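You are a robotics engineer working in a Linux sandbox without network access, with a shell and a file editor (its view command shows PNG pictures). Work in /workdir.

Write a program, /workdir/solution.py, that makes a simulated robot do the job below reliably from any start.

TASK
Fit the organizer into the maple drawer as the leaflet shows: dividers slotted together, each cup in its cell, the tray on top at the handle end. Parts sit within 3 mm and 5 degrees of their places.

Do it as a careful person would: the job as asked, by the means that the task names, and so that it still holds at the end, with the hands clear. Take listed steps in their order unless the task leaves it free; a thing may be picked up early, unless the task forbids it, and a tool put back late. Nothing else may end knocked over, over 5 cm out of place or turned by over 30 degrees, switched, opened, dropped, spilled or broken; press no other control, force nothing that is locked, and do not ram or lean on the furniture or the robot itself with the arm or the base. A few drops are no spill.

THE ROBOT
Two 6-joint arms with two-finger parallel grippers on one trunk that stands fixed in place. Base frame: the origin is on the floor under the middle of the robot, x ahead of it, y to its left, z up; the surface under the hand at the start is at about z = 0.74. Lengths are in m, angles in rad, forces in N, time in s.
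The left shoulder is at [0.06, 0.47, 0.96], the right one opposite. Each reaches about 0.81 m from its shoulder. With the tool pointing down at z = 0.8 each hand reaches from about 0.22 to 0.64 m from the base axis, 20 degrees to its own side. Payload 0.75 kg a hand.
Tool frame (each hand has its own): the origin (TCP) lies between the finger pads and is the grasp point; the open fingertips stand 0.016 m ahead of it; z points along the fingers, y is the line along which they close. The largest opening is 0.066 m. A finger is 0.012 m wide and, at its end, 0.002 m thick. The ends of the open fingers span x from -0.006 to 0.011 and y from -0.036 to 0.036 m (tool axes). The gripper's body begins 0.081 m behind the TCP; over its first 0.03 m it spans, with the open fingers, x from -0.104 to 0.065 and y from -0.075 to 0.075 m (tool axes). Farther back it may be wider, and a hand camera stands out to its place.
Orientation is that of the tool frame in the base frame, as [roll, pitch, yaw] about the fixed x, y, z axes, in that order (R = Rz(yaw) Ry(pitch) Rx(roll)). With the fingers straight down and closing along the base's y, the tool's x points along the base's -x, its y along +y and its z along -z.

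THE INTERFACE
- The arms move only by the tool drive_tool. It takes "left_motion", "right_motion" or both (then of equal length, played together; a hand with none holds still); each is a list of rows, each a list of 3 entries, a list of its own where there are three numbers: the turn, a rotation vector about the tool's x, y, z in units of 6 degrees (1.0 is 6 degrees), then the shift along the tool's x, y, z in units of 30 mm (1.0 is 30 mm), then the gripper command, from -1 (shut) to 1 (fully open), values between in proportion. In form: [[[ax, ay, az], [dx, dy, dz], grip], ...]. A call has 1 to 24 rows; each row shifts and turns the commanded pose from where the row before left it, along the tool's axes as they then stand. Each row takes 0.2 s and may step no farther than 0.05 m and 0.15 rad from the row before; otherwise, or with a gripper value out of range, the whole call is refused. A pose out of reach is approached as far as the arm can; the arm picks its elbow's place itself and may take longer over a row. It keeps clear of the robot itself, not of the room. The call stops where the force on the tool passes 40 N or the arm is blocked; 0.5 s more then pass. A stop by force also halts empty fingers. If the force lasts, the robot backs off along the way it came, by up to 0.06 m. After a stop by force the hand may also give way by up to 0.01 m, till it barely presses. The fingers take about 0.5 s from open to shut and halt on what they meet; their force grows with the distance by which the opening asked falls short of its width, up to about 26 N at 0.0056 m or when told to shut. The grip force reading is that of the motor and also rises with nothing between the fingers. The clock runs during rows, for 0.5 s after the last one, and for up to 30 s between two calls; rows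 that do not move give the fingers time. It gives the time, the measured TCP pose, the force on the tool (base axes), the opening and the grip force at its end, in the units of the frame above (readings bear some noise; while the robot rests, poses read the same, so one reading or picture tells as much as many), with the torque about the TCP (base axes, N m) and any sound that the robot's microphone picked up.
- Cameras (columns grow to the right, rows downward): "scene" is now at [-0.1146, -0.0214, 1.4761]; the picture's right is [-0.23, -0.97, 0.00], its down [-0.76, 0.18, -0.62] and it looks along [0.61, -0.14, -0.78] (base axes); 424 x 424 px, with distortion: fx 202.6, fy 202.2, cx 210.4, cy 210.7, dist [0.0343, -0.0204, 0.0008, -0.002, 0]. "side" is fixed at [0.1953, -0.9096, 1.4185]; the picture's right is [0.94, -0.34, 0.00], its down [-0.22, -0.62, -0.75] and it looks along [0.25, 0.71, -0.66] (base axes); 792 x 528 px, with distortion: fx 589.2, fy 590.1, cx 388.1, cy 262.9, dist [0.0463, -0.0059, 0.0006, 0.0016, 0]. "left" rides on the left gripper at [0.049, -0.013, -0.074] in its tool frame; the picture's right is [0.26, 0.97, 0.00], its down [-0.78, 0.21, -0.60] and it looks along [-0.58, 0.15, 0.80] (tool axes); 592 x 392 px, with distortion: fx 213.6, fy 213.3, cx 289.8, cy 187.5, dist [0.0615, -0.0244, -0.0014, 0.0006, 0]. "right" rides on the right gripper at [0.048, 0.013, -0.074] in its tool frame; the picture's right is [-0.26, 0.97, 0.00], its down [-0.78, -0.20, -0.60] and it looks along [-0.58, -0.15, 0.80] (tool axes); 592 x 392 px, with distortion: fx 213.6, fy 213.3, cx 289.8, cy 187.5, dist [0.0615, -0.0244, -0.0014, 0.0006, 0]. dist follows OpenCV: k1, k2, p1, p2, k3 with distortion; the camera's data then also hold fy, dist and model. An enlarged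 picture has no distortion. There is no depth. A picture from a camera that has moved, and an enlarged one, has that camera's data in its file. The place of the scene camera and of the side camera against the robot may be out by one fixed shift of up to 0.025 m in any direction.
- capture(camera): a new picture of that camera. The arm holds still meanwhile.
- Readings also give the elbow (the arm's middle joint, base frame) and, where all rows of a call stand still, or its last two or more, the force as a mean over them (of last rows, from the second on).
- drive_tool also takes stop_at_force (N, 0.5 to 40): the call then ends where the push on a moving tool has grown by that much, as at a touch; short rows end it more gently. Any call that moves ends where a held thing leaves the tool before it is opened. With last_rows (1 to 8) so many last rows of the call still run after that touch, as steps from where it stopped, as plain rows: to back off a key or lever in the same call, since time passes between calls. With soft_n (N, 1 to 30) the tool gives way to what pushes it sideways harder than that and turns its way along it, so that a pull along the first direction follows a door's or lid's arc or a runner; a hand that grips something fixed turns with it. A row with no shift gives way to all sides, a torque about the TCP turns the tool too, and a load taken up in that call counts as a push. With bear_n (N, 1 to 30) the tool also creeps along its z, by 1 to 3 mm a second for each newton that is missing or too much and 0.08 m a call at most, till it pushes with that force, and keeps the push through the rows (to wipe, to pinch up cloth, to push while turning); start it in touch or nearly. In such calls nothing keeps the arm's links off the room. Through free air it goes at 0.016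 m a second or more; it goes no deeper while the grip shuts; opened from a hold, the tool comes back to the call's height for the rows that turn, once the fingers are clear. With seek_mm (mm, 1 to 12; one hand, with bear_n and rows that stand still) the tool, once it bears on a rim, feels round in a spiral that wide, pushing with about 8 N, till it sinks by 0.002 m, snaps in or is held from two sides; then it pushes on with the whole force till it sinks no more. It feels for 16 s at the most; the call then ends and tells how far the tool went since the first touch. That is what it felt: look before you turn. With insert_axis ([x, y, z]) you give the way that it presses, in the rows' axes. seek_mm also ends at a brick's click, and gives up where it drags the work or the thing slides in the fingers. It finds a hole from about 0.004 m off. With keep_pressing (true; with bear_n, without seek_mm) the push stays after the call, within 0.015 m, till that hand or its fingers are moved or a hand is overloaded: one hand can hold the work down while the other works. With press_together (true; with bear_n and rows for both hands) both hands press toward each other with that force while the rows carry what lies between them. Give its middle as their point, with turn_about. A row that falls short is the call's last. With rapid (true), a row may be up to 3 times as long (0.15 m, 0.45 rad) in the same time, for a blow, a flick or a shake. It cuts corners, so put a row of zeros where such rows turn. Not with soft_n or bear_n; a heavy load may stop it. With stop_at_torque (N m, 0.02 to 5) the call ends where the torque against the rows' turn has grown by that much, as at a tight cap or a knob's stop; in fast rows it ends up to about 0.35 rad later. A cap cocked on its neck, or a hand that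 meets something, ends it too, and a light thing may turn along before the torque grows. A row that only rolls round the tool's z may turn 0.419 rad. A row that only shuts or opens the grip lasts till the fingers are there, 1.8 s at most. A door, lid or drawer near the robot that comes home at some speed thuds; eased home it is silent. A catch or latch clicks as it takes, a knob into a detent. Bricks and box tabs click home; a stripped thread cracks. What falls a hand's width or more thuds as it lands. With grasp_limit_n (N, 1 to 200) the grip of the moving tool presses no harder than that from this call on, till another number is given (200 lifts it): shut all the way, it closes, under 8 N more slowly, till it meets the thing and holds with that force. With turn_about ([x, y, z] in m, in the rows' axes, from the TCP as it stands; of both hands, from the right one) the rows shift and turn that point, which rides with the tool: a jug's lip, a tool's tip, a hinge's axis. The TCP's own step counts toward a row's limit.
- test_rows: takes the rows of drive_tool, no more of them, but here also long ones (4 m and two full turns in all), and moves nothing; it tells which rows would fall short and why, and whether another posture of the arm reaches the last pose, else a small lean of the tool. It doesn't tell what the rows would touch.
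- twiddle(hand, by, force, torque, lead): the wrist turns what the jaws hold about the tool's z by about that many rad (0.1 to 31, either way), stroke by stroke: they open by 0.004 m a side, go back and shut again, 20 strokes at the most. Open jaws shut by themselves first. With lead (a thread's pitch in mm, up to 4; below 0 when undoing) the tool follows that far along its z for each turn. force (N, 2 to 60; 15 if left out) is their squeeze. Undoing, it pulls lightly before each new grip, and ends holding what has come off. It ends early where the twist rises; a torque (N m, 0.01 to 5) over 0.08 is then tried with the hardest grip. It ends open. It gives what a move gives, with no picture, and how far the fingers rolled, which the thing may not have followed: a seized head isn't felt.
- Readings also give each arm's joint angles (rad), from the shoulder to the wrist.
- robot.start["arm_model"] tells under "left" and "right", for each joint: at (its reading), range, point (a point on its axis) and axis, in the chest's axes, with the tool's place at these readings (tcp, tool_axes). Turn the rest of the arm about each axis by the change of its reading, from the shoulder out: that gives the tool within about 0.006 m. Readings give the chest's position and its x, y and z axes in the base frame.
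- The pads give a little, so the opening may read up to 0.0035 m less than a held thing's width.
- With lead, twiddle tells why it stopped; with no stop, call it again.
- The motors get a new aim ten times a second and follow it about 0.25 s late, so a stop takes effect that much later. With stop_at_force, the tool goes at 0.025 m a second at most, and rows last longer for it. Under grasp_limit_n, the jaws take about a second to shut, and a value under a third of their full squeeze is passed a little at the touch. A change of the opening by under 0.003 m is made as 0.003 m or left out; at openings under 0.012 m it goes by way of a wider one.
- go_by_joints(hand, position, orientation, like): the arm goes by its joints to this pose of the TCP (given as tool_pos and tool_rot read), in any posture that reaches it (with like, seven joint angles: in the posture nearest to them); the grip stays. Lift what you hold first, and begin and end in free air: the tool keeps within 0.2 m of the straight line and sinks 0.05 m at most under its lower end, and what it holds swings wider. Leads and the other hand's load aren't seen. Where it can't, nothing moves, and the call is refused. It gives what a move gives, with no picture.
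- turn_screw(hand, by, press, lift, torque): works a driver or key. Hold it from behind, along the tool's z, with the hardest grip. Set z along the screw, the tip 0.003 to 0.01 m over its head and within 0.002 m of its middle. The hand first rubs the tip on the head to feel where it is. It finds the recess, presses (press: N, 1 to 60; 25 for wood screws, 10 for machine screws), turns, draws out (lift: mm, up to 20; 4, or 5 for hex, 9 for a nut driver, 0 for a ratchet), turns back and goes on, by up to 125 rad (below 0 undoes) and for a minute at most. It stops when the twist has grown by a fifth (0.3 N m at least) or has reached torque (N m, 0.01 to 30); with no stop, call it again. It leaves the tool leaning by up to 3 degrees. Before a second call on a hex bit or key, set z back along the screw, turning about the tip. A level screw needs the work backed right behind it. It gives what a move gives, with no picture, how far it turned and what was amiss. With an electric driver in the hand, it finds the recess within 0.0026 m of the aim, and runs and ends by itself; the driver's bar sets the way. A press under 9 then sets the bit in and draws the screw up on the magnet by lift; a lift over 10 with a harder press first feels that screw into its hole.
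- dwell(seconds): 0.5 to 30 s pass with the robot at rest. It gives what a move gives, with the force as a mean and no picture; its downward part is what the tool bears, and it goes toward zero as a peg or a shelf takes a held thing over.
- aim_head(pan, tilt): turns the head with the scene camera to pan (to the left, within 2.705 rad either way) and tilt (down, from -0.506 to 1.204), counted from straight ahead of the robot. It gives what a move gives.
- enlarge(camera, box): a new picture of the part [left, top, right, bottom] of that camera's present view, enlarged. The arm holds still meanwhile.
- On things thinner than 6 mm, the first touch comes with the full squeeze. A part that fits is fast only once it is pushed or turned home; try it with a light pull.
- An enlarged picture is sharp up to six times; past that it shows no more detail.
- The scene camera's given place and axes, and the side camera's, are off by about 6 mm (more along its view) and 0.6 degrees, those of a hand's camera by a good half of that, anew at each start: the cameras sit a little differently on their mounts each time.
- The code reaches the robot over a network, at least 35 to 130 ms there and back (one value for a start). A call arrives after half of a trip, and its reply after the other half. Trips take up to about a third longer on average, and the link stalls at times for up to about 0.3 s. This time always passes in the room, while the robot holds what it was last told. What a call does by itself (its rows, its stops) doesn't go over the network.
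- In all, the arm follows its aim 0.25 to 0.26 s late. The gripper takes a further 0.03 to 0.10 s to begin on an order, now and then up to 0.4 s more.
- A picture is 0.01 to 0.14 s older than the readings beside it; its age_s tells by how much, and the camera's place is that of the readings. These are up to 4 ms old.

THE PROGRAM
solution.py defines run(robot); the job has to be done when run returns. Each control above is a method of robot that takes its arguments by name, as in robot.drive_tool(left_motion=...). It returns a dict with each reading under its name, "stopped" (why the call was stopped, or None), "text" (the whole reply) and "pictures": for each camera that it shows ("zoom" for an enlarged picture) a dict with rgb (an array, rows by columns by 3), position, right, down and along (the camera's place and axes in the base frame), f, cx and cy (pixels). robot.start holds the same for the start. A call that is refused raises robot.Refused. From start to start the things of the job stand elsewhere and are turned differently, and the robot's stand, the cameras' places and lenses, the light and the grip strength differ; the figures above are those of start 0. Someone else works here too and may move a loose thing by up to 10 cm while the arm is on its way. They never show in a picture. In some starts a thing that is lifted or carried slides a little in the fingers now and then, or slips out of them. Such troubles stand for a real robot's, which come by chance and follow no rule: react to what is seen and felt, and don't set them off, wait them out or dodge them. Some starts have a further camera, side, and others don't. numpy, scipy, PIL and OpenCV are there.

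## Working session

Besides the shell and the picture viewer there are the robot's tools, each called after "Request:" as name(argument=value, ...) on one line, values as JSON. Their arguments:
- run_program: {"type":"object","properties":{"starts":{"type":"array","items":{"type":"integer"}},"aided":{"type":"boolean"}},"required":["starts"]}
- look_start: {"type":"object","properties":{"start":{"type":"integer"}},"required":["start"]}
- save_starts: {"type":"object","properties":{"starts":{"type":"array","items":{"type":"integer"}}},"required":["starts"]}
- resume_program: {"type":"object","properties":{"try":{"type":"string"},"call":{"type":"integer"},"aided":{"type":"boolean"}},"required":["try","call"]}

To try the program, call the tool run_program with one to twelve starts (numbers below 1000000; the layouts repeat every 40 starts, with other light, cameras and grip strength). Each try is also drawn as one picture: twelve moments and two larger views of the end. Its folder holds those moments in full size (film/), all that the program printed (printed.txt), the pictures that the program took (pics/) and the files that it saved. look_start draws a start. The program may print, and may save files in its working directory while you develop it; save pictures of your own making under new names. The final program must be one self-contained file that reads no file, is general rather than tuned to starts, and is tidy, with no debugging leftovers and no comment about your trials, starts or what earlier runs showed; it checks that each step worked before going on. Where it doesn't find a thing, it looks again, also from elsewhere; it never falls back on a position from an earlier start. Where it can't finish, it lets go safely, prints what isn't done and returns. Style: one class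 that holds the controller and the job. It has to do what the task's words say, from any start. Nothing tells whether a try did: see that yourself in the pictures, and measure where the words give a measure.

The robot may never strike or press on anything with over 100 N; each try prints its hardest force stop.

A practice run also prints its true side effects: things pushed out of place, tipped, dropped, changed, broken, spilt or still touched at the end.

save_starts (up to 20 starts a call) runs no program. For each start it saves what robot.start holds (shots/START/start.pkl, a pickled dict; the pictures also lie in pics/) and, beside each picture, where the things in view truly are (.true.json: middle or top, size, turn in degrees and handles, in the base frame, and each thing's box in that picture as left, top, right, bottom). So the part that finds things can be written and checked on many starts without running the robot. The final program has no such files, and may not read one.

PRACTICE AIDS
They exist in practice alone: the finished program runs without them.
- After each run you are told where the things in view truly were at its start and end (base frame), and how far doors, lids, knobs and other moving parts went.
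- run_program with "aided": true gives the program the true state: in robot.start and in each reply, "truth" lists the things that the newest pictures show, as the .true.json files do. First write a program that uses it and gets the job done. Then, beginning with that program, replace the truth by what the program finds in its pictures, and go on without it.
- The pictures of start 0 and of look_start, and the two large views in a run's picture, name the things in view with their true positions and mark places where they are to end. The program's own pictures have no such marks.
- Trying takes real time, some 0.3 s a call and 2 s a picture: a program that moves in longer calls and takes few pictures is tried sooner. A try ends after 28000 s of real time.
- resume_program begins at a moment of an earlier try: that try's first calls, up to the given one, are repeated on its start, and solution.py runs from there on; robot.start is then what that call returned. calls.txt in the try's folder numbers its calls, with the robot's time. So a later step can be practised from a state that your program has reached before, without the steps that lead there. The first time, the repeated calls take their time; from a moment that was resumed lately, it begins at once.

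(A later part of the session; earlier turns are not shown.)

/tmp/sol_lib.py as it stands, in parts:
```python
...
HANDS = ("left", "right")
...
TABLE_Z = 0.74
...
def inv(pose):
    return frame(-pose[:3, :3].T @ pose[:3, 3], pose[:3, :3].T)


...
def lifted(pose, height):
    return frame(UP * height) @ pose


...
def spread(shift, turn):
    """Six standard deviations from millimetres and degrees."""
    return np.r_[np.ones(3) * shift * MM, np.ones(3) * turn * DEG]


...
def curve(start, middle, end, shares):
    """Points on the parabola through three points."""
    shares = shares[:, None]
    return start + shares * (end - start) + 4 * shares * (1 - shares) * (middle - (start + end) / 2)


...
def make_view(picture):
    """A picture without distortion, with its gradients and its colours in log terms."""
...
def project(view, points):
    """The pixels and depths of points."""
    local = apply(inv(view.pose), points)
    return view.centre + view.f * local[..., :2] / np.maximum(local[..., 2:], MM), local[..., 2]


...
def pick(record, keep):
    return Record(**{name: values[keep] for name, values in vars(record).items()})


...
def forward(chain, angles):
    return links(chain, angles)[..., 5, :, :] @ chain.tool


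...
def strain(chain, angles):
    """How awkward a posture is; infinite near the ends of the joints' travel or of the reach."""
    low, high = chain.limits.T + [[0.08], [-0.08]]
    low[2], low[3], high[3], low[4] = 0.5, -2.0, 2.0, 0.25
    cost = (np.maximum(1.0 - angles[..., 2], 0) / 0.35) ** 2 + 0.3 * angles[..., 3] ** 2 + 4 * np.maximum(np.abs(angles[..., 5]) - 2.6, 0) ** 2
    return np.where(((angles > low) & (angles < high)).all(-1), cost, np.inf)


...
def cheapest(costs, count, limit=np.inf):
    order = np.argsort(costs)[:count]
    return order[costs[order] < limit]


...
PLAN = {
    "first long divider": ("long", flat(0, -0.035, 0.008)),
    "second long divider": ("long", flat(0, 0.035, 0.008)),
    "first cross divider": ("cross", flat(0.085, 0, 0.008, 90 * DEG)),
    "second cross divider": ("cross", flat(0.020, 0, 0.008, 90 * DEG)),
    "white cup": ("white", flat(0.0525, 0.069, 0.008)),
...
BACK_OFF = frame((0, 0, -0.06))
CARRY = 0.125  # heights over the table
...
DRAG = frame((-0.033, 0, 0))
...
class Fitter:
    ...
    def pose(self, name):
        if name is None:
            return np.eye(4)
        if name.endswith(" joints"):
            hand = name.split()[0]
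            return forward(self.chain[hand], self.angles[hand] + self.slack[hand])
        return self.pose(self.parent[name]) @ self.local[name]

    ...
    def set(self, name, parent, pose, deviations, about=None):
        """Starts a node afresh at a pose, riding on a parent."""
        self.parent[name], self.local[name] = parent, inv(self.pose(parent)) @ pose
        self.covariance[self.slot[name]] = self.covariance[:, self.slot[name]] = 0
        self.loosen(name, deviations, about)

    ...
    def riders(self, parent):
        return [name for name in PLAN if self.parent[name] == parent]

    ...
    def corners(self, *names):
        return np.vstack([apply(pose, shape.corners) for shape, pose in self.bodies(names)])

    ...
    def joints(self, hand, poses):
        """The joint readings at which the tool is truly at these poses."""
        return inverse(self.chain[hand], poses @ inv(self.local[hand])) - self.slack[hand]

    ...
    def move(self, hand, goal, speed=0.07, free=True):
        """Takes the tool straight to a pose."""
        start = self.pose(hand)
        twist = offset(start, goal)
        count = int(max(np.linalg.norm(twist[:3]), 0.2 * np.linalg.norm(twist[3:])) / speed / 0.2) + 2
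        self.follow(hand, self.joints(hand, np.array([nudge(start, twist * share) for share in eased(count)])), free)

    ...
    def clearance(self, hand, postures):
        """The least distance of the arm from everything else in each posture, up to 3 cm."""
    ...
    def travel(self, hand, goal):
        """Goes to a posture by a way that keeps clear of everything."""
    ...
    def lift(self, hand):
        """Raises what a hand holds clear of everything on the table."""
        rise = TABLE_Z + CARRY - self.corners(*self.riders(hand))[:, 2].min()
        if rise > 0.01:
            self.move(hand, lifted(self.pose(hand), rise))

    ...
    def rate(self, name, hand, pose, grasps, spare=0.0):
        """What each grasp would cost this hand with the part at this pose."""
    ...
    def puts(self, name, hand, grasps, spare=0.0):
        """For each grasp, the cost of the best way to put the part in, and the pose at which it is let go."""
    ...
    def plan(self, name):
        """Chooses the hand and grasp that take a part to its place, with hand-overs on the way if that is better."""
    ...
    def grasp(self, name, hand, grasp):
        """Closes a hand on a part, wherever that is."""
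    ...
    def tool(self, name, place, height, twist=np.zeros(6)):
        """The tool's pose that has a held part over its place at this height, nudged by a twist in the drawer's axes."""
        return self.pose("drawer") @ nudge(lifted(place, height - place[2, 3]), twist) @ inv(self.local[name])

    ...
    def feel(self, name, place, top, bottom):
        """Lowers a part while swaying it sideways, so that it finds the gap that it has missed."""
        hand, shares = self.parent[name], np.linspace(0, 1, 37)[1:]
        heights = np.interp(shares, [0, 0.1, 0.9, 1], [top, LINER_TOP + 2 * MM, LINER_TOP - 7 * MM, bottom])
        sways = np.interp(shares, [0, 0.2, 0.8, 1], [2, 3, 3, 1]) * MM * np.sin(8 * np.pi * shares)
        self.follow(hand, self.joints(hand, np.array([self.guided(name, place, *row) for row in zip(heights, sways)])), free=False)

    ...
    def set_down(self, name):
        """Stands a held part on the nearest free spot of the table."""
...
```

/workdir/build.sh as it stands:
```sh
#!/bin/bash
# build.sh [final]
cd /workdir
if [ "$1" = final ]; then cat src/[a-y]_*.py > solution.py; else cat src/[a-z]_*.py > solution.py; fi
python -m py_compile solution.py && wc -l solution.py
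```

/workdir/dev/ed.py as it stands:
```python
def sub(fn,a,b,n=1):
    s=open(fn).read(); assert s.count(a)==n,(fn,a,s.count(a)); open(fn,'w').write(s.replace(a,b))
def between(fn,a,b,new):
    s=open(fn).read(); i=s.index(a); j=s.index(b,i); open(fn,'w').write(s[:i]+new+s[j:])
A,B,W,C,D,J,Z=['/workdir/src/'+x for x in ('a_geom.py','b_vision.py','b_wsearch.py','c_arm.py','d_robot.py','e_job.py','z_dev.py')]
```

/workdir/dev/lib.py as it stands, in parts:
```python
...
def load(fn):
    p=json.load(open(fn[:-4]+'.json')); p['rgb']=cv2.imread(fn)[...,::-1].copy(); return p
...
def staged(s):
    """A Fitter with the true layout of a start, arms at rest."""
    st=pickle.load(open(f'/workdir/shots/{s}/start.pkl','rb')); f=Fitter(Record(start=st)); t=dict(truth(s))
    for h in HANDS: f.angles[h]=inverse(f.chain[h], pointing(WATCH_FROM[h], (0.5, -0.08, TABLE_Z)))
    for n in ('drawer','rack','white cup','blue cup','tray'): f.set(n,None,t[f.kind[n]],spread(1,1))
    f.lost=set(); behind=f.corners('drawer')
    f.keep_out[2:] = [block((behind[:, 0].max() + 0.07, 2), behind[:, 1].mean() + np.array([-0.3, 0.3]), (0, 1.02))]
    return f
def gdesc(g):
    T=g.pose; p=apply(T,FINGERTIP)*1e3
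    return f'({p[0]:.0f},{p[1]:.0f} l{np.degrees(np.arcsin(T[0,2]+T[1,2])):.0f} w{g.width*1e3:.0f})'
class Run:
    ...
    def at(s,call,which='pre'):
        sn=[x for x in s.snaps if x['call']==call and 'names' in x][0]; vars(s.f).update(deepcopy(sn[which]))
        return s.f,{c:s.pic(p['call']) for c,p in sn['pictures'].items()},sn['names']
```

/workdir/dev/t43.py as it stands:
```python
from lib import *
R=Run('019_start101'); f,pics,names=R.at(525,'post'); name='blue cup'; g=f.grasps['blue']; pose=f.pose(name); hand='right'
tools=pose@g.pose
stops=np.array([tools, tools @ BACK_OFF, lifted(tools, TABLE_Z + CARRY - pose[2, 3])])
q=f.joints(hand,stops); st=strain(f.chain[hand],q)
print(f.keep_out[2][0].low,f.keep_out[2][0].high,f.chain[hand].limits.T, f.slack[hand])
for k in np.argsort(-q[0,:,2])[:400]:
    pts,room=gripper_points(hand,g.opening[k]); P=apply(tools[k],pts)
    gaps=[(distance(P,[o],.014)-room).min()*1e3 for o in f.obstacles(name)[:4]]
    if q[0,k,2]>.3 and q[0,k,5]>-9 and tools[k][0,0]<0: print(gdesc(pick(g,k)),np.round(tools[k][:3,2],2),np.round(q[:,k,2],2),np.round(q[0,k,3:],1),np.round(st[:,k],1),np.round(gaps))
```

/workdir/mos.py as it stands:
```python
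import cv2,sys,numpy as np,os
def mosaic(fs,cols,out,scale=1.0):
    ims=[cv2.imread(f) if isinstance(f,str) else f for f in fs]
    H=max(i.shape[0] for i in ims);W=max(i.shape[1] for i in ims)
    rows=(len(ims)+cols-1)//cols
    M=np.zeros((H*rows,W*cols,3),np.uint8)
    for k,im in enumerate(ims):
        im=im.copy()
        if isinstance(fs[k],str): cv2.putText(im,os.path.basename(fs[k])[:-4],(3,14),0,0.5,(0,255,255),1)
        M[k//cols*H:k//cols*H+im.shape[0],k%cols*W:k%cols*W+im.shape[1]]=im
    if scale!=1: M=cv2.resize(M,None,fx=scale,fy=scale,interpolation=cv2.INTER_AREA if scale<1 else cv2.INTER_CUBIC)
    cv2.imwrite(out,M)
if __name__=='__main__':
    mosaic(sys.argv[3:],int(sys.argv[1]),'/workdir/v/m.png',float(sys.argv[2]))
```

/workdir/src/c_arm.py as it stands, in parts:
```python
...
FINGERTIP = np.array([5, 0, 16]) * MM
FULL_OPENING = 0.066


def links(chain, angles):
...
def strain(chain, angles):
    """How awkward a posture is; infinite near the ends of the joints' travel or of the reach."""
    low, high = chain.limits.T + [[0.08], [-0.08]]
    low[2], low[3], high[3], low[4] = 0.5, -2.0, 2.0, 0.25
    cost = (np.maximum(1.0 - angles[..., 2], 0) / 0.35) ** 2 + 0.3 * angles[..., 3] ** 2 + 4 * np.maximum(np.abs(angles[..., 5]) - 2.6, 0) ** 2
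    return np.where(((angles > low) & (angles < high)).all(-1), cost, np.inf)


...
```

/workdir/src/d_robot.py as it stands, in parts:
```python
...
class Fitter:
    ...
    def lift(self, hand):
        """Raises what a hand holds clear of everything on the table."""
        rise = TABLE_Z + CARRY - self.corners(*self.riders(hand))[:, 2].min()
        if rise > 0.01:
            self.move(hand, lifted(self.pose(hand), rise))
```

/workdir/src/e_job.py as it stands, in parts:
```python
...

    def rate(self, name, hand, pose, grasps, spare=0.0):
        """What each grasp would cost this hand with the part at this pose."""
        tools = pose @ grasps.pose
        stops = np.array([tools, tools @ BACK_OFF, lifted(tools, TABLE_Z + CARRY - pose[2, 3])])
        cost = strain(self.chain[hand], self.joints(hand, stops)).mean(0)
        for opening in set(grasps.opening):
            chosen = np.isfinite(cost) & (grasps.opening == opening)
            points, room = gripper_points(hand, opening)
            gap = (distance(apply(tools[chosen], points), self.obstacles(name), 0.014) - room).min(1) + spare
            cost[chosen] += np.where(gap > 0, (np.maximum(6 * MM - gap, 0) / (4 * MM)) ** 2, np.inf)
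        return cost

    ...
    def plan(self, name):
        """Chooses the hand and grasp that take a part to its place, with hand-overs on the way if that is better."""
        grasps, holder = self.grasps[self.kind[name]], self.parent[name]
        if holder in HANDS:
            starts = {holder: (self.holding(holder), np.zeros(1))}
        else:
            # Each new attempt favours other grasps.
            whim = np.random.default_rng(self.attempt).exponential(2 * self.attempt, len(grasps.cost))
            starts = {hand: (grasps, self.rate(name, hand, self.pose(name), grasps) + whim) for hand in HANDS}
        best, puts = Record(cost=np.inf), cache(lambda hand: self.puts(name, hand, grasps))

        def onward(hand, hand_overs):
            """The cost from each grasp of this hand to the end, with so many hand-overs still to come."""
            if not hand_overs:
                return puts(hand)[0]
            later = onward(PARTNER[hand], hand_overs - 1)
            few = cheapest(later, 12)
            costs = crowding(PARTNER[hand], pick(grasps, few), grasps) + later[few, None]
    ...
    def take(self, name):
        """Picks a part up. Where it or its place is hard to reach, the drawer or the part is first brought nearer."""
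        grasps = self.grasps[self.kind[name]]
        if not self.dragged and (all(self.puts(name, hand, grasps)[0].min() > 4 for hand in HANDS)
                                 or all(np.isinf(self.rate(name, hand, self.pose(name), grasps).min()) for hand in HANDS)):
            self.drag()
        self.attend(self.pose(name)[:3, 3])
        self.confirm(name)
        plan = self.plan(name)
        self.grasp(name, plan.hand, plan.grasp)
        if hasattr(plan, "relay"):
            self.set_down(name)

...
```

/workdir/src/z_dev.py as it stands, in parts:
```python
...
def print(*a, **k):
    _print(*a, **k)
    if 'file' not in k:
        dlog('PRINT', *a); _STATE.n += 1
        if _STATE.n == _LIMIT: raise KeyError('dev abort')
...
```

```bash
cd /workdir/dev; cat > /tmp/t.py <<'EOF'
import sys; sys.path.insert(0,'/workdir/dev')
from lib import *
R=Run('019_start98'); f,pics,names=R.at(186,'post'); n=names[0]
def fo(h,q,free=True):
    P=forward(f.chain[h],q+f.slack[h])@f.local[h]@f.local[n]
    print(np.round((inv(f.pose('drawer'))@P)[:,:3,3].T*1e3,1))
f.follow=fo; f.feel(n,PLAN[n][1],.057,.036)
R=Run('019_start101'); f,pics,names=R.at(525,'post'); f.local['drawer']=DRAG@f.local['drawer']
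p=f.plan('blue cup'); print(p.cost,gdesc(p.grasp),hasattr(p,'relay'))
EOF
python /tmp/t.py
```

```text
[[-0.5 -0.5 -0.5 -0.5 -0.5 -0.5 -0.5 -0.5 -0.5 -0.5 -0.5 -0.5 -0.5 -0.5 -0.5 -0.5 -0.5 -0.5 -0.5 -0.5 -0.5 -0.5 -0.5 -0.5 -0.5 -0.5 -0.5 -0.5 -0.5 -0.5 -0.5 -0.5 -0.5 -0.5 -0.5 -0.5]
 [36.4 37.3 37.1 35.9 34.1 32.6 32.1 33.1 35.  37.  38.  37.6 36.1 34.  32.4 32.1 33.1 35.  37.  38.  37.6 36.1 34.  32.4 32.1 33.1 35.  37.  37.9 37.3 35.8 34.3 33.4 33.5 34.2 35. ]
 [55.1 53.1 51.2 49.9 49.6 49.3 48.9 48.6 48.3 48.  47.7 47.4 47.1 46.8 46.4 46.1 45.8 45.5 45.2 44.9 44.6 44.3 43.9 43.6 43.3 43.  42.7 42.4 42.1 41.8 41.4 41.1 40.2 38.8 37.4 36. ]]
Traceback (most recent call last):
  File "/tmp/t.py", line 9, in <module>
    p=f.plan('blue cup'); print(p.cost,gdesc(p.grasp),hasattr(p,'relay'))
  File "/tmp/sol_lib.py", line 1275, in plan
    raise RuntimeError("no way to carry it")
RuntimeError: no way to carry it
```

```bash
cd /workdir/dev; sed -i "s/tools=pose@g.pose/f.local['drawer']=DRAG@f.local['drawer']; tools=pose@g.pose/; s/gaps=\[.*/gaps=[(distance(P,[o],.014)-room).min()*1e3 for o in f.obstacles(name)]; gaps=[min(gaps),np.argmin(gaps),*(pts[np.argmin(distance(P,f.obstacles(name),.014)-room)]*1e3)]/" t43.py; python t43.py | grep 'w5' | grep -v inf | head -24
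```

```text
(0,8 l-60 w54) [ 0.86 -0.09 -0.5 ] [1.07 1.39 1.11] [-1.7  0.5  1.9] [0.8 1.  0.5] [-12.   3.  68.   3. -90.]
(0,8 l-55 w54) [ 0.82 -0.08 -0.57] [1.02 1.33 1.03] [-1.4  0.5  1.6] [0.6 0.7 0.3] [-12.   3.  68.   3. -90.]
(0,12 l-50 w56) [ 0.76 -0.08 -0.64] [0.99 1.28 0.93] [-1.   0.5  1.3] [0.3 0.4 0.2] [-12.   3.  64.   3. -80.]
(0,8 l-50 w54) [ 0.76 -0.08 -0.64] [0.94 1.26 0.93] [-1.   0.5  1.3] [0.4 0.4 0.2] [-12.   3.  68.   3. -90.]
(0,0 l-50 w56) [ 0.76 -0.08 -0.64] [0.9  1.22 0.83] [-0.9  0.5  1.2] [0.4 0.4 0.4] [-11.   3.  68.   3. -90.]
(0,12 l-45 w56) [ 0.71 -0.07 -0.7 ] [0.9  1.19 0.79] [-0.8  0.6  1. ] [0.3 0.2 0.5] [ -9.   3.  60.   3. -69.]
(0,0 l-50 w55) [ 0.76 -0.08 -0.64] [0.89 1.22 0.84] [-1.   0.5  1.2] [0.4 0.4 0.4] [-12.   3.  68.   3. -90.]
(0,8 l-45 w54) [ 0.71 -0.07 -0.7 ] [0.85 1.17 0.8 ] [-0.8  0.6  1. ] [0.4 0.2 0.4] [-12.   3.  68.   3. -90.]
(0,-12 l-50 w56) [ 0.76 -0.08 -0.64] [0.79 1.15 0.7 ] [-0.9  0.6  1.1] [0.6 0.3 0.8] [-12.   3.  64.  23. -80.]
(0,0 l-45 w56) [ 0.71 -0.07 -0.7 ] [0.79 1.11 0.66] [-0.7  0.6  0.9] [0.5 0.2 1. ] [ -9.   3.  60.   3. -69.]
(0,0 l-45 w55) [ 0.71 -0.07 -0.7 ] [0.78 1.12 0.68] [-0.7  0.6  0.9] [0.5 0.2 0.9] [-11.   3.  60.  23. -69.]
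(0,12 l-40 w56) [ 0.64 -0.07 -0.76] [0.77 1.07 0.6 ] [-0.6  0.7  0.8] [0.5 0.1 1.4] [ -1.   3.  60.   3. -69.]
```

```bash
cd /workdir; cat > /tmp/e.py <<'EOF'
import sys; sys.path.insert(0,'/workdir/dev')
from ed import *
sub(J,'''        """Picks a part up. Where it or its place is hard to reach, the drawer or the part is first brought nearer."""
        grasps = self.grasps[self.kind[name]]
        if not self.dragged and (all(self.puts(name, hand, grasps)[0].min() > 4 for hand in HANDS)
                                 or all(np.isinf(self.rate(name, hand, self.pose(name), grasps).min()) for hand in HANDS)):
''','''        """Picks a part up. Where it or its place is at the end of the reach, that is first brought nearer."""
        grasps = self.grasps[self.kind[name]]
        if not self.dragged and all(self.puts(name, hand, grasps)[0].min() > 4 for hand in HANDS):
''')
sub(J,'''    def rate(self, name, hand, pose, grasps, spare=0.0):
        """What each grasp would cost this hand with the part at this pose."""''','''    def rate(self, name, hand, pose, grasps, spare=0.0, height=CARRY):
        """What each grasp would cost this hand with the part at this pose, and on the way straight up to a height."""''')
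sub(J,'''lifted(tools, TABLE_Z + CARRY - pose[2, 3])])''','''lifted(tools, TABLE_Z + height - pose[2, 3])])''')
sub(J,'''            starts = {hand: (grasps, self.rate(name, hand, self.pose(name), grasps) + whim) for hand in HANDS}
''','''            for height in (CARRY, 0.05):
                starts = {hand: (grasps, self.rate(name, hand, self.pose(name), grasps, height=height) + whim) for hand in HANDS}
                if any(np.isfinite(picks.min()) for _, picks in starts.values()):
                    break
''')
sub(D,'''        """Raises what a hand holds clear of everything on the table."""
        rise = TABLE_Z + CARRY - self.corners(*self.riders(hand))[:, 2].min()
        if rise > 0.01:
            self.move(hand, lifted(self.pose(hand), rise))
''','''        """Raises what a hand holds clear of everything on the table, or as far as the arm reaches."""
        for rise in np.arange(TABLE_Z + CARRY - self.corners(*self.riders(hand))[:, 2].min(), 0.01, -0.01):
            goal = lifted(self.pose(hand), rise)
            if self.joints(hand, goal)[2] > BENT - 0.1:
                self.move(hand, goal)
                break
''')
sub(C,'''    low[2], low[3], high[3], low[4] = 0.5,''','''    low[2], low[3], high[3], low[4] = BENT,''')
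sub(C,'''FULL_OPENING = 0.066
''','''FULL_OPENING = 0.066
BENT = 0.5  # the elbow's least angle
''')
EOF
python /tmp/e.py; ./build.sh; cd dev; cat > /tmp/t.py <<'EOF'
import sys; sys.path.insert(0,'/workdir/dev')
from lib import *
R=Run('019_start101'); f,pics,names=R.at(525,'post'); n='blue cup'
p=f.plan(n); print(p.cost,gdesc(p.grasp),hasattr(p,'relay'))
h=p.hand
def fo(h,q,free=True):
    print(len(q),'clear',np.round(f.clearance(h,q)*1e3),np.round(forward(f.chain[h],q[-1])[:3,3],3),q[-1]); f.angles[h]=q[-1]
f.follow=fo; f.width[h]=.066
f.travel(h,f.joints(h,f.pose(n)@p.grasp.pose@BACK_OFF)); f.move(h,f.pose(n)@p.grasp.pose); f.width[h]=.055
f.set(n,h,f.pose(n),spread(1,1)); f.grip[h]=p.grasp; f.let_go=lambda *a:None
if hasattr(p,'relay'): f.set_down(n)
else:
    f.lift(h); p=f.plan(n); print(p.cost,p.meeting); f.travel(h,f.joints(h,f.tool(n,p.place,CARRY)))
EOF
python /tmp/t.py
```

```text
1720 solution.py
Traceback (most recent call last):
  File "/tmp/t.py", line 4, in <module>
    p=f.plan(n); print(p.cost,gdesc(p.grasp),hasattr(p,'relay'))
  File "/tmp/sol_lib.py", line 1281, in plan
    raise RuntimeError("no way to carry it")
RuntimeError: no way to carry it
```

```bash
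cd /workdir; sed -i 's/for height in (CARRY, 0.05):/for height in (CARRY, 0.06, 0.02):/' src/e_job.py; cd dev; python /tmp/t.py
```

```text
Traceback (most recent call last):
  File "/tmp/t.py", line 4, in <module>
    p=f.plan(n); print(p.cost,gdesc(p.grasp),hasattr(p,'relay'))
  File "/tmp/sol_lib.py", line 1281, in plan
    raise RuntimeError("no way to carry it")
RuntimeError: no way to carry it
```

```bash
cd /workdir/dev; cat > /tmp/t2.py <<'EOF'
import sys; sys.path.insert(0,'/workdir/dev')
from lib import *
R=Run('019_start101'); f,pics,names=R.at(525,'post'); n='blue cup'; g=f.grasps['blue']
for H in (.06,.04,.02,.01,0):
    c=f.rate(n,'right',f.pose(n),g,height=H); print(H,[(gdesc(pick(g,k)),round(c[k],1)) for k in cheapest(c,4)])
tools=f.pose(n)@g.pose; q=f.joints('right',tools)
for k in range(len(q)):
    if gdesc(pick(g,k))=='(0,12 l-35 w56)': print(q[k],[f.joints('right',lifted(tools[k],h))[2].round(2) for h in (.02,.04,.06,.08)])
EOF
python /tmp/t2.py
```

```text
0.06 []
0.04 []
0.02 []
0.01 []
0 []
[ 0.412  1.13   0.688 -0.462  0.823 -2.428] [np.float64(0.68), np.float64(0.67), np.float64(0.64), np.float64(0.61)]
[ 0.405  1.171  0.586 -0.438  0.876  0.677] [np.float64(0.58), np.float64(0.56), np.float64(0.52), np.float64(0.46)]
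```

```bash
cd /workdir; sed -i 's/for height in (CARRY, 0.06, 0.02):/for height in (CARRY, 0.04):/' src/e_job.py; sed -i 's/    low, high = chain.limits.T + \[\[0.08\], \[-0.08\]\]/    low, high = chain.limits.T + np.outer([1, -1], [0.08, 0.04, 0.08, 0.08, 0.08, 0.08])/' src/c_arm.py; cd dev; python /tmp/t.py
```

```text
9.983961793124035 (0,12 l-35 w56) True
21 clear [30. 30. 30. 30. 30. 30. 30. 30. 30. 30. 30. 30. 30. 30. 30. 30. 30. 30. 30. 30. 26.] [ 0.69  -0.252  0.856] [ 0.434  0.92   0.917 -0.483  0.812  0.752]
6 clear [24. 22. 13.  5.  5.  5.] [ 0.724 -0.256  0.806] [ 0.405  1.171  0.586 -0.438  0.876  0.677]
8 clear [ 4. 12. 23. 23. 23. 23. 23. 23.] [ 0.723 -0.258  0.893] [ 0.405  1.1    0.438 -0.387  1.083  0.589]
24 clear [24. 25. 27. 29. 30. 30. 30. 30. 30. 30. 30. 30. 30. 30. 30. 30. 30. 30. 30. 30. 30. 30. 30. 30.] [ 0.523 -0.296  0.936] [ 0.479  0.225  1.841 -0.565  0.585  0.831]
14 clear [30. 30. 30. 30. 30. 26. 25. 24. 24. 22. 17. 11.  7.  4.] [ 0.524 -0.292  0.811] [ 0.479  0.484  1.942 -1.125  0.314  1.439]
```

```bash
cd /workdir; ./build.sh; cp -r src src_old8; rm -rf src_old3 src_old4 src_old5; df -h /workdir | tail -1; du -sh runs
```

```text
1720 solution.py
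/dev/vda        252G  5.7G   76G   7% /
4.0G	runs
```

Request:
run_program(starts=[121,122,123,126,135,139,153,156], aided=true)

```text
start 121: the program ran to its end; ended at 1082 s after 568 calls; force stops 0; side effects: dr tray is still touched; picture: runs/020_start121/film.png
truly, at the start (base frame, m): maple drawer case middle [0.407, -0.165, 0.79], turned -89.0 degrees; long divider middle [0.446, 0.22, 0.766], turned -1.0 degrees; cross divider middle [0.444, 0.136, 0.766], turned -1.0 degrees; long divider middle [0.445, 0.178, 0.766], turned -1.0 degrees; cross divider middle [0.443, 0.094, 0.766], turned -1.0 degrees; blue organizer cup middle [0.581, -0.423, 0.776], turned 55.0 degrees; white organizer cup middle [0.45, -0.415, 0.775], turned 108.0 degrees; sliding top tray middle [0.563, -0.546, 0.757], turned -85.0 degrees; divider board middle [0.444, 0.157, 0.75], turned -91.0 degrees; cup board middle [0.559, -0.499, 0.743], turned -85.0 degrees
truly, at the end (base frame, m): maple drawer case middle [0.407, -0.165, 0.79], turned -89.0 degrees; long divider middle [0.443, -0.192, 0.768], turned -89.0 degrees; cross divider middle [0.408, -0.212, 0.768], turned -179.0 degrees; long divider middle [0.373, -0.193, 0.768], turned -89.0 degrees; cross divider middle [0.409, -0.278, 0.768], turned 1.0 degrees; blue organizer cup middle [0.477, -0.244, 0.778], turned 1.0 degrees; white organizer cup middle [0.34, -0.245, 0.778], turned -179.0 degrees; sliding top tray middle [0.562, -0.547, 0.876], turned -85.0 degrees; cup board middle [0.559, -0.499, 0.743], turned -85.0 degrees; divider board middle [0.444, 0.157, 0.75], turned -91.0 degrees
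first long divider: it slipped out of the fingers
tray: no free way for the arm
tray: no free way for the arm
tray: no free way for the arm
tray: no free way for the arm
tray: no free way for the arm
tray: no free way for the arm
*a, **k)
  File "solution.py", line 1063, in travel
    raise RuntimeError("no free way for the arm")
RuntimeError: no free way for the arm

During handling of the above exception, another exception occurred:

Traceback (most recent call last):
  File "solution.py", line 1715, in run
    try: f.work()
         ~~~~~~^^
  File "solution.py", line 1598, in work
    print(f"{name}: {trouble}")
    ~~~~~^^^^^^^^^^^^^^^^^^^^^^
  File "solution.py", line 1710, in print
    if _STATE.n == _LIMIT: raise KeyError('dev abort')
                           ^^^^^^^^^^^^^^^^^^^^^^^^^^^
KeyError: 'dev abort'

real 2473 cpu 564 calls 568 sim 1081.7

start 122: the program ran to its end; ended at 1151 s after 633 calls; force stops 0; side effects: none; picture: runs/020_start122/film.png
truly, at the start (base frame, m): maple drawer case middle [0.554, -0.025, 0.79], turned -92.0 degrees; long divider middle [0.529, 0.346, 0.766], turned -4.0 degrees; cross divider middle [0.524, 0.262, 0.766], turned -4.0 degrees; long divider middle [0.526, 0.304, 0.766], turned -4.0 degrees; cross divider middle [0.521, 0.22, 0.766], turned -4.0 degrees; blue organizer cup middle [0.697, -0.342, 0.775], turned -168.0 degrees; white organizer cup middle [0.522, -0.291, 0.776], turned -39.0 degrees; sliding top tray middle [0.615, -0.434, 0.757], turned -98.0 degrees; divider board middle [0.525, 0.283, 0.75], turned -94.0 degrees; cup board middle [0.54, -0.358, 0.743], turned -89.0 degrees
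truly, at the end (base frame, m): maple drawer case middle [0.555, -0.024, 0.79], turned -92.0 degrees; long divider middle [0.589, -0.053, 0.768], turned -92.0 degrees; cross divider middle [0.554, -0.071, 0.768], turned 178.0 degrees; long divider middle [0.519, -0.05, 0.768], turned -92.0 degrees; cross divider middle [0.551, -0.137, 0.768], turned 178.0 degrees; blue organizer cup middle [0.482, -0.102, 0.778], turned 175.0 degrees; white organizer cup middle [0.622, -0.107, 0.778], turned -92.0 degrees; sliding top tray middle [0.558, 0.05, 0.799], turned 88.0 degrees; divider board middle [0.525, 0.285, 0.75], turned -94.0 degrees; cup board middle [0.54, -0.358, 0.743], turned -89.0 degrees
Every part is in its place.
real 2471 cpu 413 calls 633 sim 1150.5

start 123: the program ran to its end; ended at 1095 s after 621 calls; force stops 0; side effects: none; picture: runs/020_start123/film.png
truly, at the start (base frame, m): maple drawer case middle [0.528, -0.114, 0.79], turned -95.0 degrees; long divider middle [0.519, 0.297, 0.766], turned 9.0 degrees; cross divider middle [0.532, 0.214, 0.766], turned 9.0 degrees; long divider middle [0.526, 0.255, 0.766], turned 9.0 degrees; cross divider middle [0.538, 0.172, 0.766], turned 9.0 degrees; blue organizer cup middle [0.605, -0.386, 0.776], turned -29.0 degrees; white organizer cup middle [0.439, -0.42, 0.776], turned -41.0 degrees; sliding top tray middle [0.496, -0.546, 0.756], turned 92.0 degrees; divider board middle [0.529, 0.234, 0.75], turned -81.0 degrees
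truly, at the end (base frame, m): maple drawer case middle [0.528, -0.114, 0.79], turned -95.0 degrees; long divider middle [0.561, -0.145, 0.768], turned -95.0 degrees; cross divider middle [0.524, -0.161, 0.768], turned 175.0 degrees; long divider middle [0.491, -0.138, 0.768], turned -95.0 degrees; cross divider middle [0.518, -0.227, 0.768], turned 175.0 degrees; blue organizer cup middle [0.453, -0.188, 0.778], turned -5.0 degrees; white organizer cup middle [0.59, -0.201, 0.778], turned 174.0 degrees; sliding top tray middle [0.536, -0.042, 0.799], turned -95.0 degrees; cup board middle [0.527, -0.456, 0.743], turned -92.0 degrees; divider board middle [0.529, 0.236, 0.75], turned -82.0 degrees
second long divider: it slipped out of the fingers
Every part is in its place.
real 2352 cpu 406 calls 621 sim 1094.5

start 126: the program ran to its end; ended at 1019 s after 579 calls; force stops 0; side effects: none; picture: runs/020_start126/film.png
truly, at the start (base frame, m): maple drawer case middle [0.487, -0.063, 0.79], turned -88.0 degrees; long divider middle [0.497, 0.329, 0.766], turned -6.0 degrees; cross divider middle [0.488, 0.246, 0.766], turned -6.0 degrees; long divider middle [0.492, 0.288, 0.766], turned -6.0 degrees; cross divider middle [0.484, 0.204, 0.766], turned -6.0 degrees; blue organizer cup middle [0.623, -0.416, 0.776], turned 171.0 degrees; white organizer cup middle [0.43, -0.345, 0.776], turned 146.0 degrees; sliding top tray middle [0.517, -0.477, 0.757], turned -19.0 degrees; divider board middle [0.49, 0.267, 0.75], turned -96.0 degrees
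truly, at the end (base frame, m): maple drawer case middle [0.487, -0.063, 0.79], turned -88.0 degrees; long divider middle [0.524, -0.089, 0.768], turned -88.0 degrees; cross divider middle [0.489, -0.11, 0.768], turned -178.0 degrees; long divider middle [0.453, -0.091, 0.768], turned -88.0 degrees; cross divider middle [0.491, -0.175, 0.768], turned -179.0 degrees; blue organizer cup middle [0.42, -0.146, 0.778], turned -89.0 degrees; white organizer cup middle [0.559, -0.141, 0.778], turned -89.0 degrees; sliding top tray middle [0.486, 0.009, 0.799], turned 92.0 degrees; divider board middle [0.49, 0.266, 0.75], turned -96.0 degrees; cup board middle [0.545, -0.468, 0.743], turned -109.0 degrees
Every part is in its place.
real 2237 cpu 384 calls 579 sim 1018.4

start 135: the program ran to its end; ended at 1192 s after 636 calls; force stops 0; side effects: none; picture: runs/020_start135/film.png
truly, at the start (base frame, m): maple drawer case middle [0.536, -0.118, 0.79], turned 86.0 degrees; long divider middle [0.587, 0.266, 0.766], turned -9.0 degrees; cross divider middle [0.575, 0.183, 0.766], turned -9.0 degrees; long divider middle [0.581, 0.225, 0.766], turned -9.0 degrees; cross divider middle [0.568, 0.142, 0.766], turned -9.0 degrees; blue organizer cup middle [0.634, -0.427, 0.776], turned -50.0 degrees; white organizer cup middle [0.413, -0.448, 0.776], turned -68.0 degrees; sliding top tray middle [0.547, -0.538, 0.757], turned -89.0 degrees; divider board middle [0.578, 0.204, 0.75], turned -99.0 degrees
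truly, at the end (base frame, m): maple drawer case middle [0.516, -0.124, 0.79], turned 86.0 degrees; long divider middle [0.483, -0.095, 0.768], turned 86.0 degrees; cross divider middle [0.519, -0.077, 0.768], turned 177.0 degrees; long divider middle [0.553, -0.099, 0.768], turned 86.0 degrees; cross divider middle [0.524, -0.012, 0.768], turned -4.0 degrees; blue organizer cup middle [0.589, -0.049, 0.778], turned -3.0 degrees; white organizer cup middle [0.452, -0.04, 0.778], turned 86.0 degrees; sliding top tray middle [0.512, -0.197, 0.799], turned 87.0 degrees; cup board middle [0.545, -0.491, 0.743], turned -89.0 degrees; divider board middle [0.578, 0.204, 0.75], turned -99.0 degrees
tray: the tray isn't where it was
Every part is in its place.
real 2555 cpu 476 calls 636 sim 1191.2

start 139: the program ran to its end; ended at 1394 s after 779 calls; force stops 0; side effects: none; picture: runs/020_start139/film.png
truly, at the start (base frame, m): maple drawer case middle [0.555, -0.12, 0.79], turned -90.0 degrees; long divider middle [0.58, 0.293, 0.766], turned 1.0 degrees; cross divider middle [0.581, 0.209, 0.766], turned 1.0 degrees; long divider middle [0.58, 0.251, 0.766], turned 1.0 degrees; cross divider middle [0.582, 0.167, 0.766], turned 1.0 degrees; blue organizer cup middle [0.623, -0.351, 0.775], turned -75.0 degrees; white organizer cup middle [0.382, -0.405, 0.774], turned -89.0 degrees; sliding top tray middle [0.467, -0.519, 0.757], turned -178.0 degrees
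truly, at the end (base frame, m): maple drawer case middle [0.555, -0.12, 0.79], turned -90.0 degrees; long divider middle [0.59, -0.148, 0.768], turned -90.0 degrees; cross divider middle [0.554, -0.168, 0.768], turned -180.0 degrees; long divider middle [0.519, -0.148, 0.768], turned -90.0 degrees; cross divider middle [0.554, -0.233, 0.768], turned 180.0 degrees; blue organizer cup middle [0.486, -0.2, 0.778], turned 0.0 degrees; white organizer cup middle [0.623, -0.2, 0.778], turned 90.0 degrees; sliding top tray middle [0.555, -0.048, 0.799], turned 90.0 degrees; cup board middle [0.545, -0.445, 0.743], turned -90.0 degrees; divider board middle [0.581, 0.23, 0.75], turned -89.0 degrees
Every part is in its place.
real 2881 cpu 476 calls 779 sim 1393.9

start 153: the program ran to its end; ended at 1102 s after 642 calls; force stops 0; side effects: none; picture: runs/020_start153/film.png
truly, at the start (base frame, m): maple drawer case middle [0.577, -0.061, 0.79], turned -82.0 degrees; long divider middle [0.564, 0.346, 0.766], turned 9.0 degrees; cross divider middle [0.578, 0.263, 0.766], turned 9.0 degrees; long divider middle [0.571, 0.305, 0.766], turned 9.0 degrees; cross divider middle [0.584, 0.222, 0.766], turned 9.0 degrees; blue organizer cup middle [0.69, -0.407, 0.776], turned -99.0 degrees; white organizer cup middle [0.531, -0.363, 0.776], turned 100.0 degrees; sliding top tray middle [0.522, -0.48, 0.757], turned -105.0 degrees; divider board middle [0.574, 0.284, 0.75], turned -81.0 degrees; cup board middle [0.534, -0.435, 0.743], turned -105.0 degrees
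truly, at the end (base frame, m): maple drawer case middle [0.554, -0.069, 0.79], turned -83.0 degrees; long divider middle [0.592, -0.092, 0.768], turned -83.0 degrees; cross divider middle [0.559, -0.116, 0.768], turned -173.0 degrees; long divider middle [0.523, -0.1, 0.768], turned -83.0 degrees; cross divider middle [0.568, -0.18, 0.768], turned -173.0 degrees; blue organizer cup middle [0.494, -0.155, 0.778], turned -83.0 degrees; white organizer cup middle [0.633, -0.139, 0.778], turned -174.0 degrees; sliding top tray middle [0.544, 0.004, 0.799], turned -83.0 degrees; cup board middle [0.534, -0.435, 0.743], turned -105.0 degrees; divider board middle [0.575, 0.283, 0.75], turned -81.0 degrees
Every part is in its place.
real 2350 cpu 375 calls 642 sim 1101.5

start 156: the program ran to its end; ended at 967 s after 548 calls; force stops 0; side effects: none; picture: runs/020_start156/film.png
truly, at the start (base frame, m): maple drawer case middle [0.519, 0.0, 0.79], turned -83.0 degrees; long divider middle [0.543, 0.379, 0.766], turned 1.0 degrees; cross divider middle [0.545, 0.295, 0.766], turned 1.0 degrees; long divider middle [0.544, 0.337, 0.766], turned 1.0 degrees; cross divider middle [0.546, 0.253, 0.766], turned 1.0 degrees; blue organizer cup middle [0.562, -0.252, 0.775], turned -114.0 degrees; white organizer cup middle [0.42, -0.27, 0.776], turned -144.0 degrees; sliding top tray middle [0.534, -0.439, 0.756], turned 65.0 degrees; divider board middle [0.544, 0.316, 0.75], turned -89.0 degrees; cup board middle [0.545, -0.345, 0.743], turned -90.0 degrees
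truly, at the end (base frame, m): maple drawer case middle [0.519, 0.0, 0.79], turned -83.0 degrees; long divider middle [0.557, -0.023, 0.768], turned -83.0 degrees; cross divider middle [0.525, -0.047, 0.768], turned -173.0 degrees; long divider middle [0.488, -0.031, 0.768], turned -83.0 degrees; cross divider middle [0.532, -0.112, 0.768], turned -173.0 degrees; blue organizer cup middle [0.46, -0.086, 0.778], turned -173.0 degrees; white organizer cup middle [0.598, -0.071, 0.778], turned 97.0 degrees; sliding top tray middle [0.511, 0.073, 0.799], turned 97.0 degrees; divider board middle [0.545, 0.316, 0.75], turned -89.0 degrees; cup board middle [0.545, -0.345, 0.743], turned -90.0 degrees
Every part is in its place.
real 2079 cpu 330 calls 548 sim 966.5
```

```bash
cd /workdir; cut -c1-230 runs/020_start121/dev.txt | awk '/INSTALL \[.tray/{p=1} p' | head -32 | sed 's/ q \[.*//'; for s in 121 123; do echo == $s; grep -B6 -A22 'slipped' runs/020_start$s/dev.txt | grep -v 'travel\|jaws' | cut -c1-200 | sed 's/ q \[.*\]//; s/ sd .*vs/ vs/'; done
```

```text
[548] INSTALL ['tray'] t=1041.1
[549]     mv l n5 d1.1 err [0.6 0.2 0.6]
[549]     travel left 10.6s [-0.08 -0.27  2.06  1.06  1.48 -0.87]
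[549]     jaws left 0.066 0.0659
[550]     mv r n10 d2.3 err [-2.   1.4 -0.6]
[550]     travel right 5.0s [ 0.24 -0.44  1.92 -0.29  1.41  0.27]
[550]     jaws right 0.066 0.0659
[553]   look 1.9s slr tray:95/94/91 = 0.92 [175, 176] inn [-0.2 -0.2 -0.3 -0.1 -0.2  0.1]   vs truth [-6 -3 -2] tilt 0
[553] PLAN tray 3.3s cost 0.1 right tip [0. 0. 9.] z [ 0.  0. -1.] w 56 z 0.048
[553] GRASP ['tray', 'right'] t=1057.9
[553]     jaws right 0.066 0.0659
[554]     mv r n16 d365.1 err [1.8 0.8 0.4]
[554]     travel right 7.9s [-0.16  0.68  1.33  0.03  1.09 -0.31]
[557]   look 2.7s slr tray:91/94/76 = 0.86 [136, 137] inn [-0.  -0.1 -0.1 -0.  -0.1  0. ]   vs truth [-6 -3 -2] tilt 0
[558]     mv r n4 d30.6 err [ 0.9 -0.5 -0.5]
[561]   look 2.0s slr tray:94/94/72 = 0.85 [132, 134] inn [-0.   0.1 -0.1  0.  -0.1 -0.1]   vs truth [-6 -3 -2] tilt 0
[562]     mv r n4 d29.3 err [-0.2 -0.6  1.5]
[565]   look 2.2s slr tray:85/88/75 = 0.82 [116, 121] inn [-0.  -0.1  0.  -0.  -0.   0. ]   vs truth [-6 -3 -2] tilt 0
[566]     jaws right 0.0 0.0551
[567]     mv r n10 d121.2 err [-0.9 -1.6 -3.2]
[567] PLAN tray 0.0s cost 0.0 right tip [-0.  1. 10.] z [ 0.  0. -1.] w 0 z 0.048
[567] PUT ['tray'] t=1079.9
[568]     mv l n4 d0.8 err [-0.1 -0.  -0. ]
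[568]     travel left 2.9s [-0.02 -0.21  1.93  0.9   1.56 -0.7 ]
[568]     jaws left 0.066 0.0659
[568] PRINT tray: no free way for the arm
[568]     jaws left 0.066 0.0659
[568] INSTALL ['tray'] t=1081.7
[568] PLAN tray 0.0s cost 0.0 right tip [-0.  1. 10.] z [ 0.  0. -1.] w 0 z 0.048
[568] PUT ['tray'] t=1081.7
[568]     jaws left 0.066 0.0659
[568] PRINT tray: no free way for the arm
== 121
[80]     mv l n4 d28.8 err [ 1.  -1.   1.5] w 0.0259
[81]     mv l n2 d2.0 err [-0.2 -0.1 -0.3] w 0.0259
[84]   look 3.0s slr rack:85/50/90 fld:73/69/91 sld:70/78/89 fcd:92/81/97 scd:81/73/86 = 0.68 [350, 347] inn [-0.1  0.1  0.  -0.   0.  -0. ]   vs truth [-3 -6  1] tilt 0
[86] REPLY drive_tool stopped in row 7 (left hand): the held thing left the tool; the commanded pose is now the measured one | []
[86] FORGET ['first long divider'] t=191.3
[86] PRINT first long divider: it slipped out of the fingers
[87]     mv l n6 d59.8 err [-1.6  1.6 -2.8] w 0.0
[88]     mv l n12 d241.0 err [-0.6 -0.5 -0.1] w 0.0
[89] INSTALL ['first long divider'] t=198.2
[90]     mv l n5 d0.7 err [ 0.5 -0.9 -0.5] w 0.0659
[93] LOCATE ['first long divider'] t=200.4
[94]     mv l n5 d1.2 err [-0.2  0.1  0.3] w 0.0659
[97]   look 0.4s slr fld:91/88/93 = 0.89 [140] inn [0.44 0.17 0.75]   vs truth [-4 -5  2] tilt 0
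[100]   look 0.6s slr fld:91/89/92 = 0.89 [142, 140] inn [ 0.1  0.   0.1  0.  -0.  -0. ]   vs truth [-4 -5  2] tilt 0
[100] PLAN first long divider 7.2s cost 5.1 left tip [-80.   0.  17.] z [ 0.5   0.   -0.87] w 6 > tip [10.  0. 17.] z [-0.09  0.   -1.  ] w 6 at [ 0.34 -0.18  0.91]
[100] GRASP ['first long divider', 'left'] t=202.9
== 123
[153]   look 2.4s slr rack:80/70/85 sld:67/78/78 fcd:69/99/90 scd:80/95/93 = 0.77 [345, 345] inn [ 0.1 -0.1  0.   0.   0.  -0. ]   vs truth [ 1 -3  0] tilt 0
[154]     mv l n4 d31.1 err [0.6 0.  0.8] w 0.026
[157]   look 5.5s slr rack:79/73/88 sld:60/73/75 fcd:71/72/90 scd:86/96/88 = 0.79 [312, 312] inn [-0.1  0.1  0.  -0.   0.   0. ]   vs truth [ 1 -3  0] tilt 0
[159] REPLY drive_tool stopped in row 8 (left hand): the held thing left the tool; the commanded pose is now the measured one | []
[159] FORGET ['second long divider'] t=319.9
[159] PRINT second long divider: it slipped out of the fingers
[161]     mv l n20 d257.1 err [-1.8 -1.7 -1.5] w 0.0
[162] INSTALL ['second long divider'] t=329.0
[163]     mv l n4 d3.5 err [ 0.9 -0.6 -0.4] w 0.066
[166] LOCATE ['second long divider'] t=330.8
[167]     mv l n4 d1.2 err [-0.4 -0.8 -0.3] w 0.066
[170]   look 1.0s slr sld:90/82/76 = 0.81 [118] inn [0.51 0.29 0.75]   vs truth [ 0 -3  0] tilt 0
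[173]   look 0.8s slr sld:87/82/76 = 0.81 [108, 111] inn [ 0.2  0.1 -0.   0.  -0.   0. ]   vs truth [ 0 -3  0] tilt 0
[173] PLAN second long divider 8.5s cost 4.8 left tip [-30.   0.  17.] z [ 0.5   0.   -0.87] w 6 > tip [30.  0. 17.] z [-0.42  0.   -0.91] w 6 at [ 0.31 -0.    0.91]
[173] GRASP ['second long divider', 'left'] t=333.1
[176]     mv l n16 d293.5 err [1.3 0.7 0. ] w 0.026
```

```bash
cd /workdir/dev; cat > /tmp/t2.py <<'EOF'
import sys; sys.path.insert(0,'/workdir/dev')
from lib import *
R=Run('020_start121'); f,pics,names=R.at(565,'post'); n='tray'; h='right'
p=f.plan(n); f.set(n,h,f.pose(n),spread(1,1)); f.grip[h]=p.grasp
for hh in HANDS: f.angles[hh]=[m for m in R.L['moves'] if m[0]==hh][-1][3]
f.width[h]=.055
p=f.plan(n); goal=f.joints(h,f.tool(n,p.place,CARRY)); start=f.angles[h]
print(start,goal); path=curve(start,(start+goal)/2,goal,np.linspace(0,1,25))
print(strain(f.chain[h],path).round(1), np.round(f.clearance(h,path)*1e3))
print(f.keep_out[2][0].low,f.keep_out[2][0].high)
print(np.round(forward(f.chain[h],path[::3])[:,:3,3],2))
EOF
python /tmp/t2.py
```

```text
[-0.167  0.605  1.25   0.036  1.26  -0.309] [ 0.833  0.589  1.269  0.032  1.251 -2.382]
[0. 0. 0. 0. 0. 0. 0. 0. 0. 0. 0. 0. 0. 0. 0. 0. 0. 0. 0. 0. 0. 0. 0. 0. 0.] [ 30.  25.   6. -25. -44. -53. -57. -47. -44. -41. -37. -29. -22. -16.  -8.   2.  11.  13.  17.  23.  30.  30.  30.  30.  30.]
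[[ 0.593 -0.444  0.   ]] [[2.    0.156 1.02 ]]
[[ 0.57 -0.55  0.89]
 [ 0.57 -0.48  0.89]
 [ 0.57 -0.42  0.89]
 [ 0.56 -0.36  0.89]
 [ 0.54 -0.3   0.89]
 [ 0.52 -0.24  0.89]
 [ 0.48 -0.18  0.89]
 [ 0.44 -0.13  0.89]
 [ 0.4  -0.09  0.89]]
```

```bash
cd /workdir/dev; cat > /tmp/t2.py <<'EOF'
import sys; sys.path.insert(0,'/workdir/dev')
from lib import *
names=Counter()
for f in glob.glob('/workdir/shots/*/pics/*.true.json'):
    for t in json.load(open(f))['things']: names[t['name']]+=1
print(names)
ims=[]
for s in (1,14,7,34,23,35):
    f=staged(s); p=load(f'/workdir/shots/{s}/pics/000_scene.png'); v=make_view(p)
    im=cv2.resize(v.rgb[...,::-1],None,fx=3,fy=3,interpolation=cv2.INTER_CUBIC)
    b=f.keep_out[2][0]; x=b.low[0,0]; 
    P=np.array([[x,b.low[0,1],.74],[x,b.high[0,1],.74],[x,b.high[0,1],1.02],[x,b.low[0,1],1.02]])
    px=project(v,P)[0]*3+1; cv2.polylines(im,[px.astype(np.int32)],True,(0,0,255),1)
    c=px.mean(0).astype(int); ims.append(im[max(c[1]-150,0):max(c[1]-150,0)+400,max(c[0]-300,0):max(c[0]-300,0)+600])
cv2.imwrite('/workdir/v/m.png',np.vstack([np.hstack(ims[:3]),np.hstack(ims[3:])]))
EOF
python /tmp/t2.py
```

```text
Counter({'long divider': 320, 'cross divider': 320, 'maple drawer case': 160, 'blue organizer cup': 160, 'white organizer cup': 160, 'sliding top tray': 160, 'divider board': 140, 'cup board': 92, 'bearing ring': 4, 'drawer leaflet': 4})
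```

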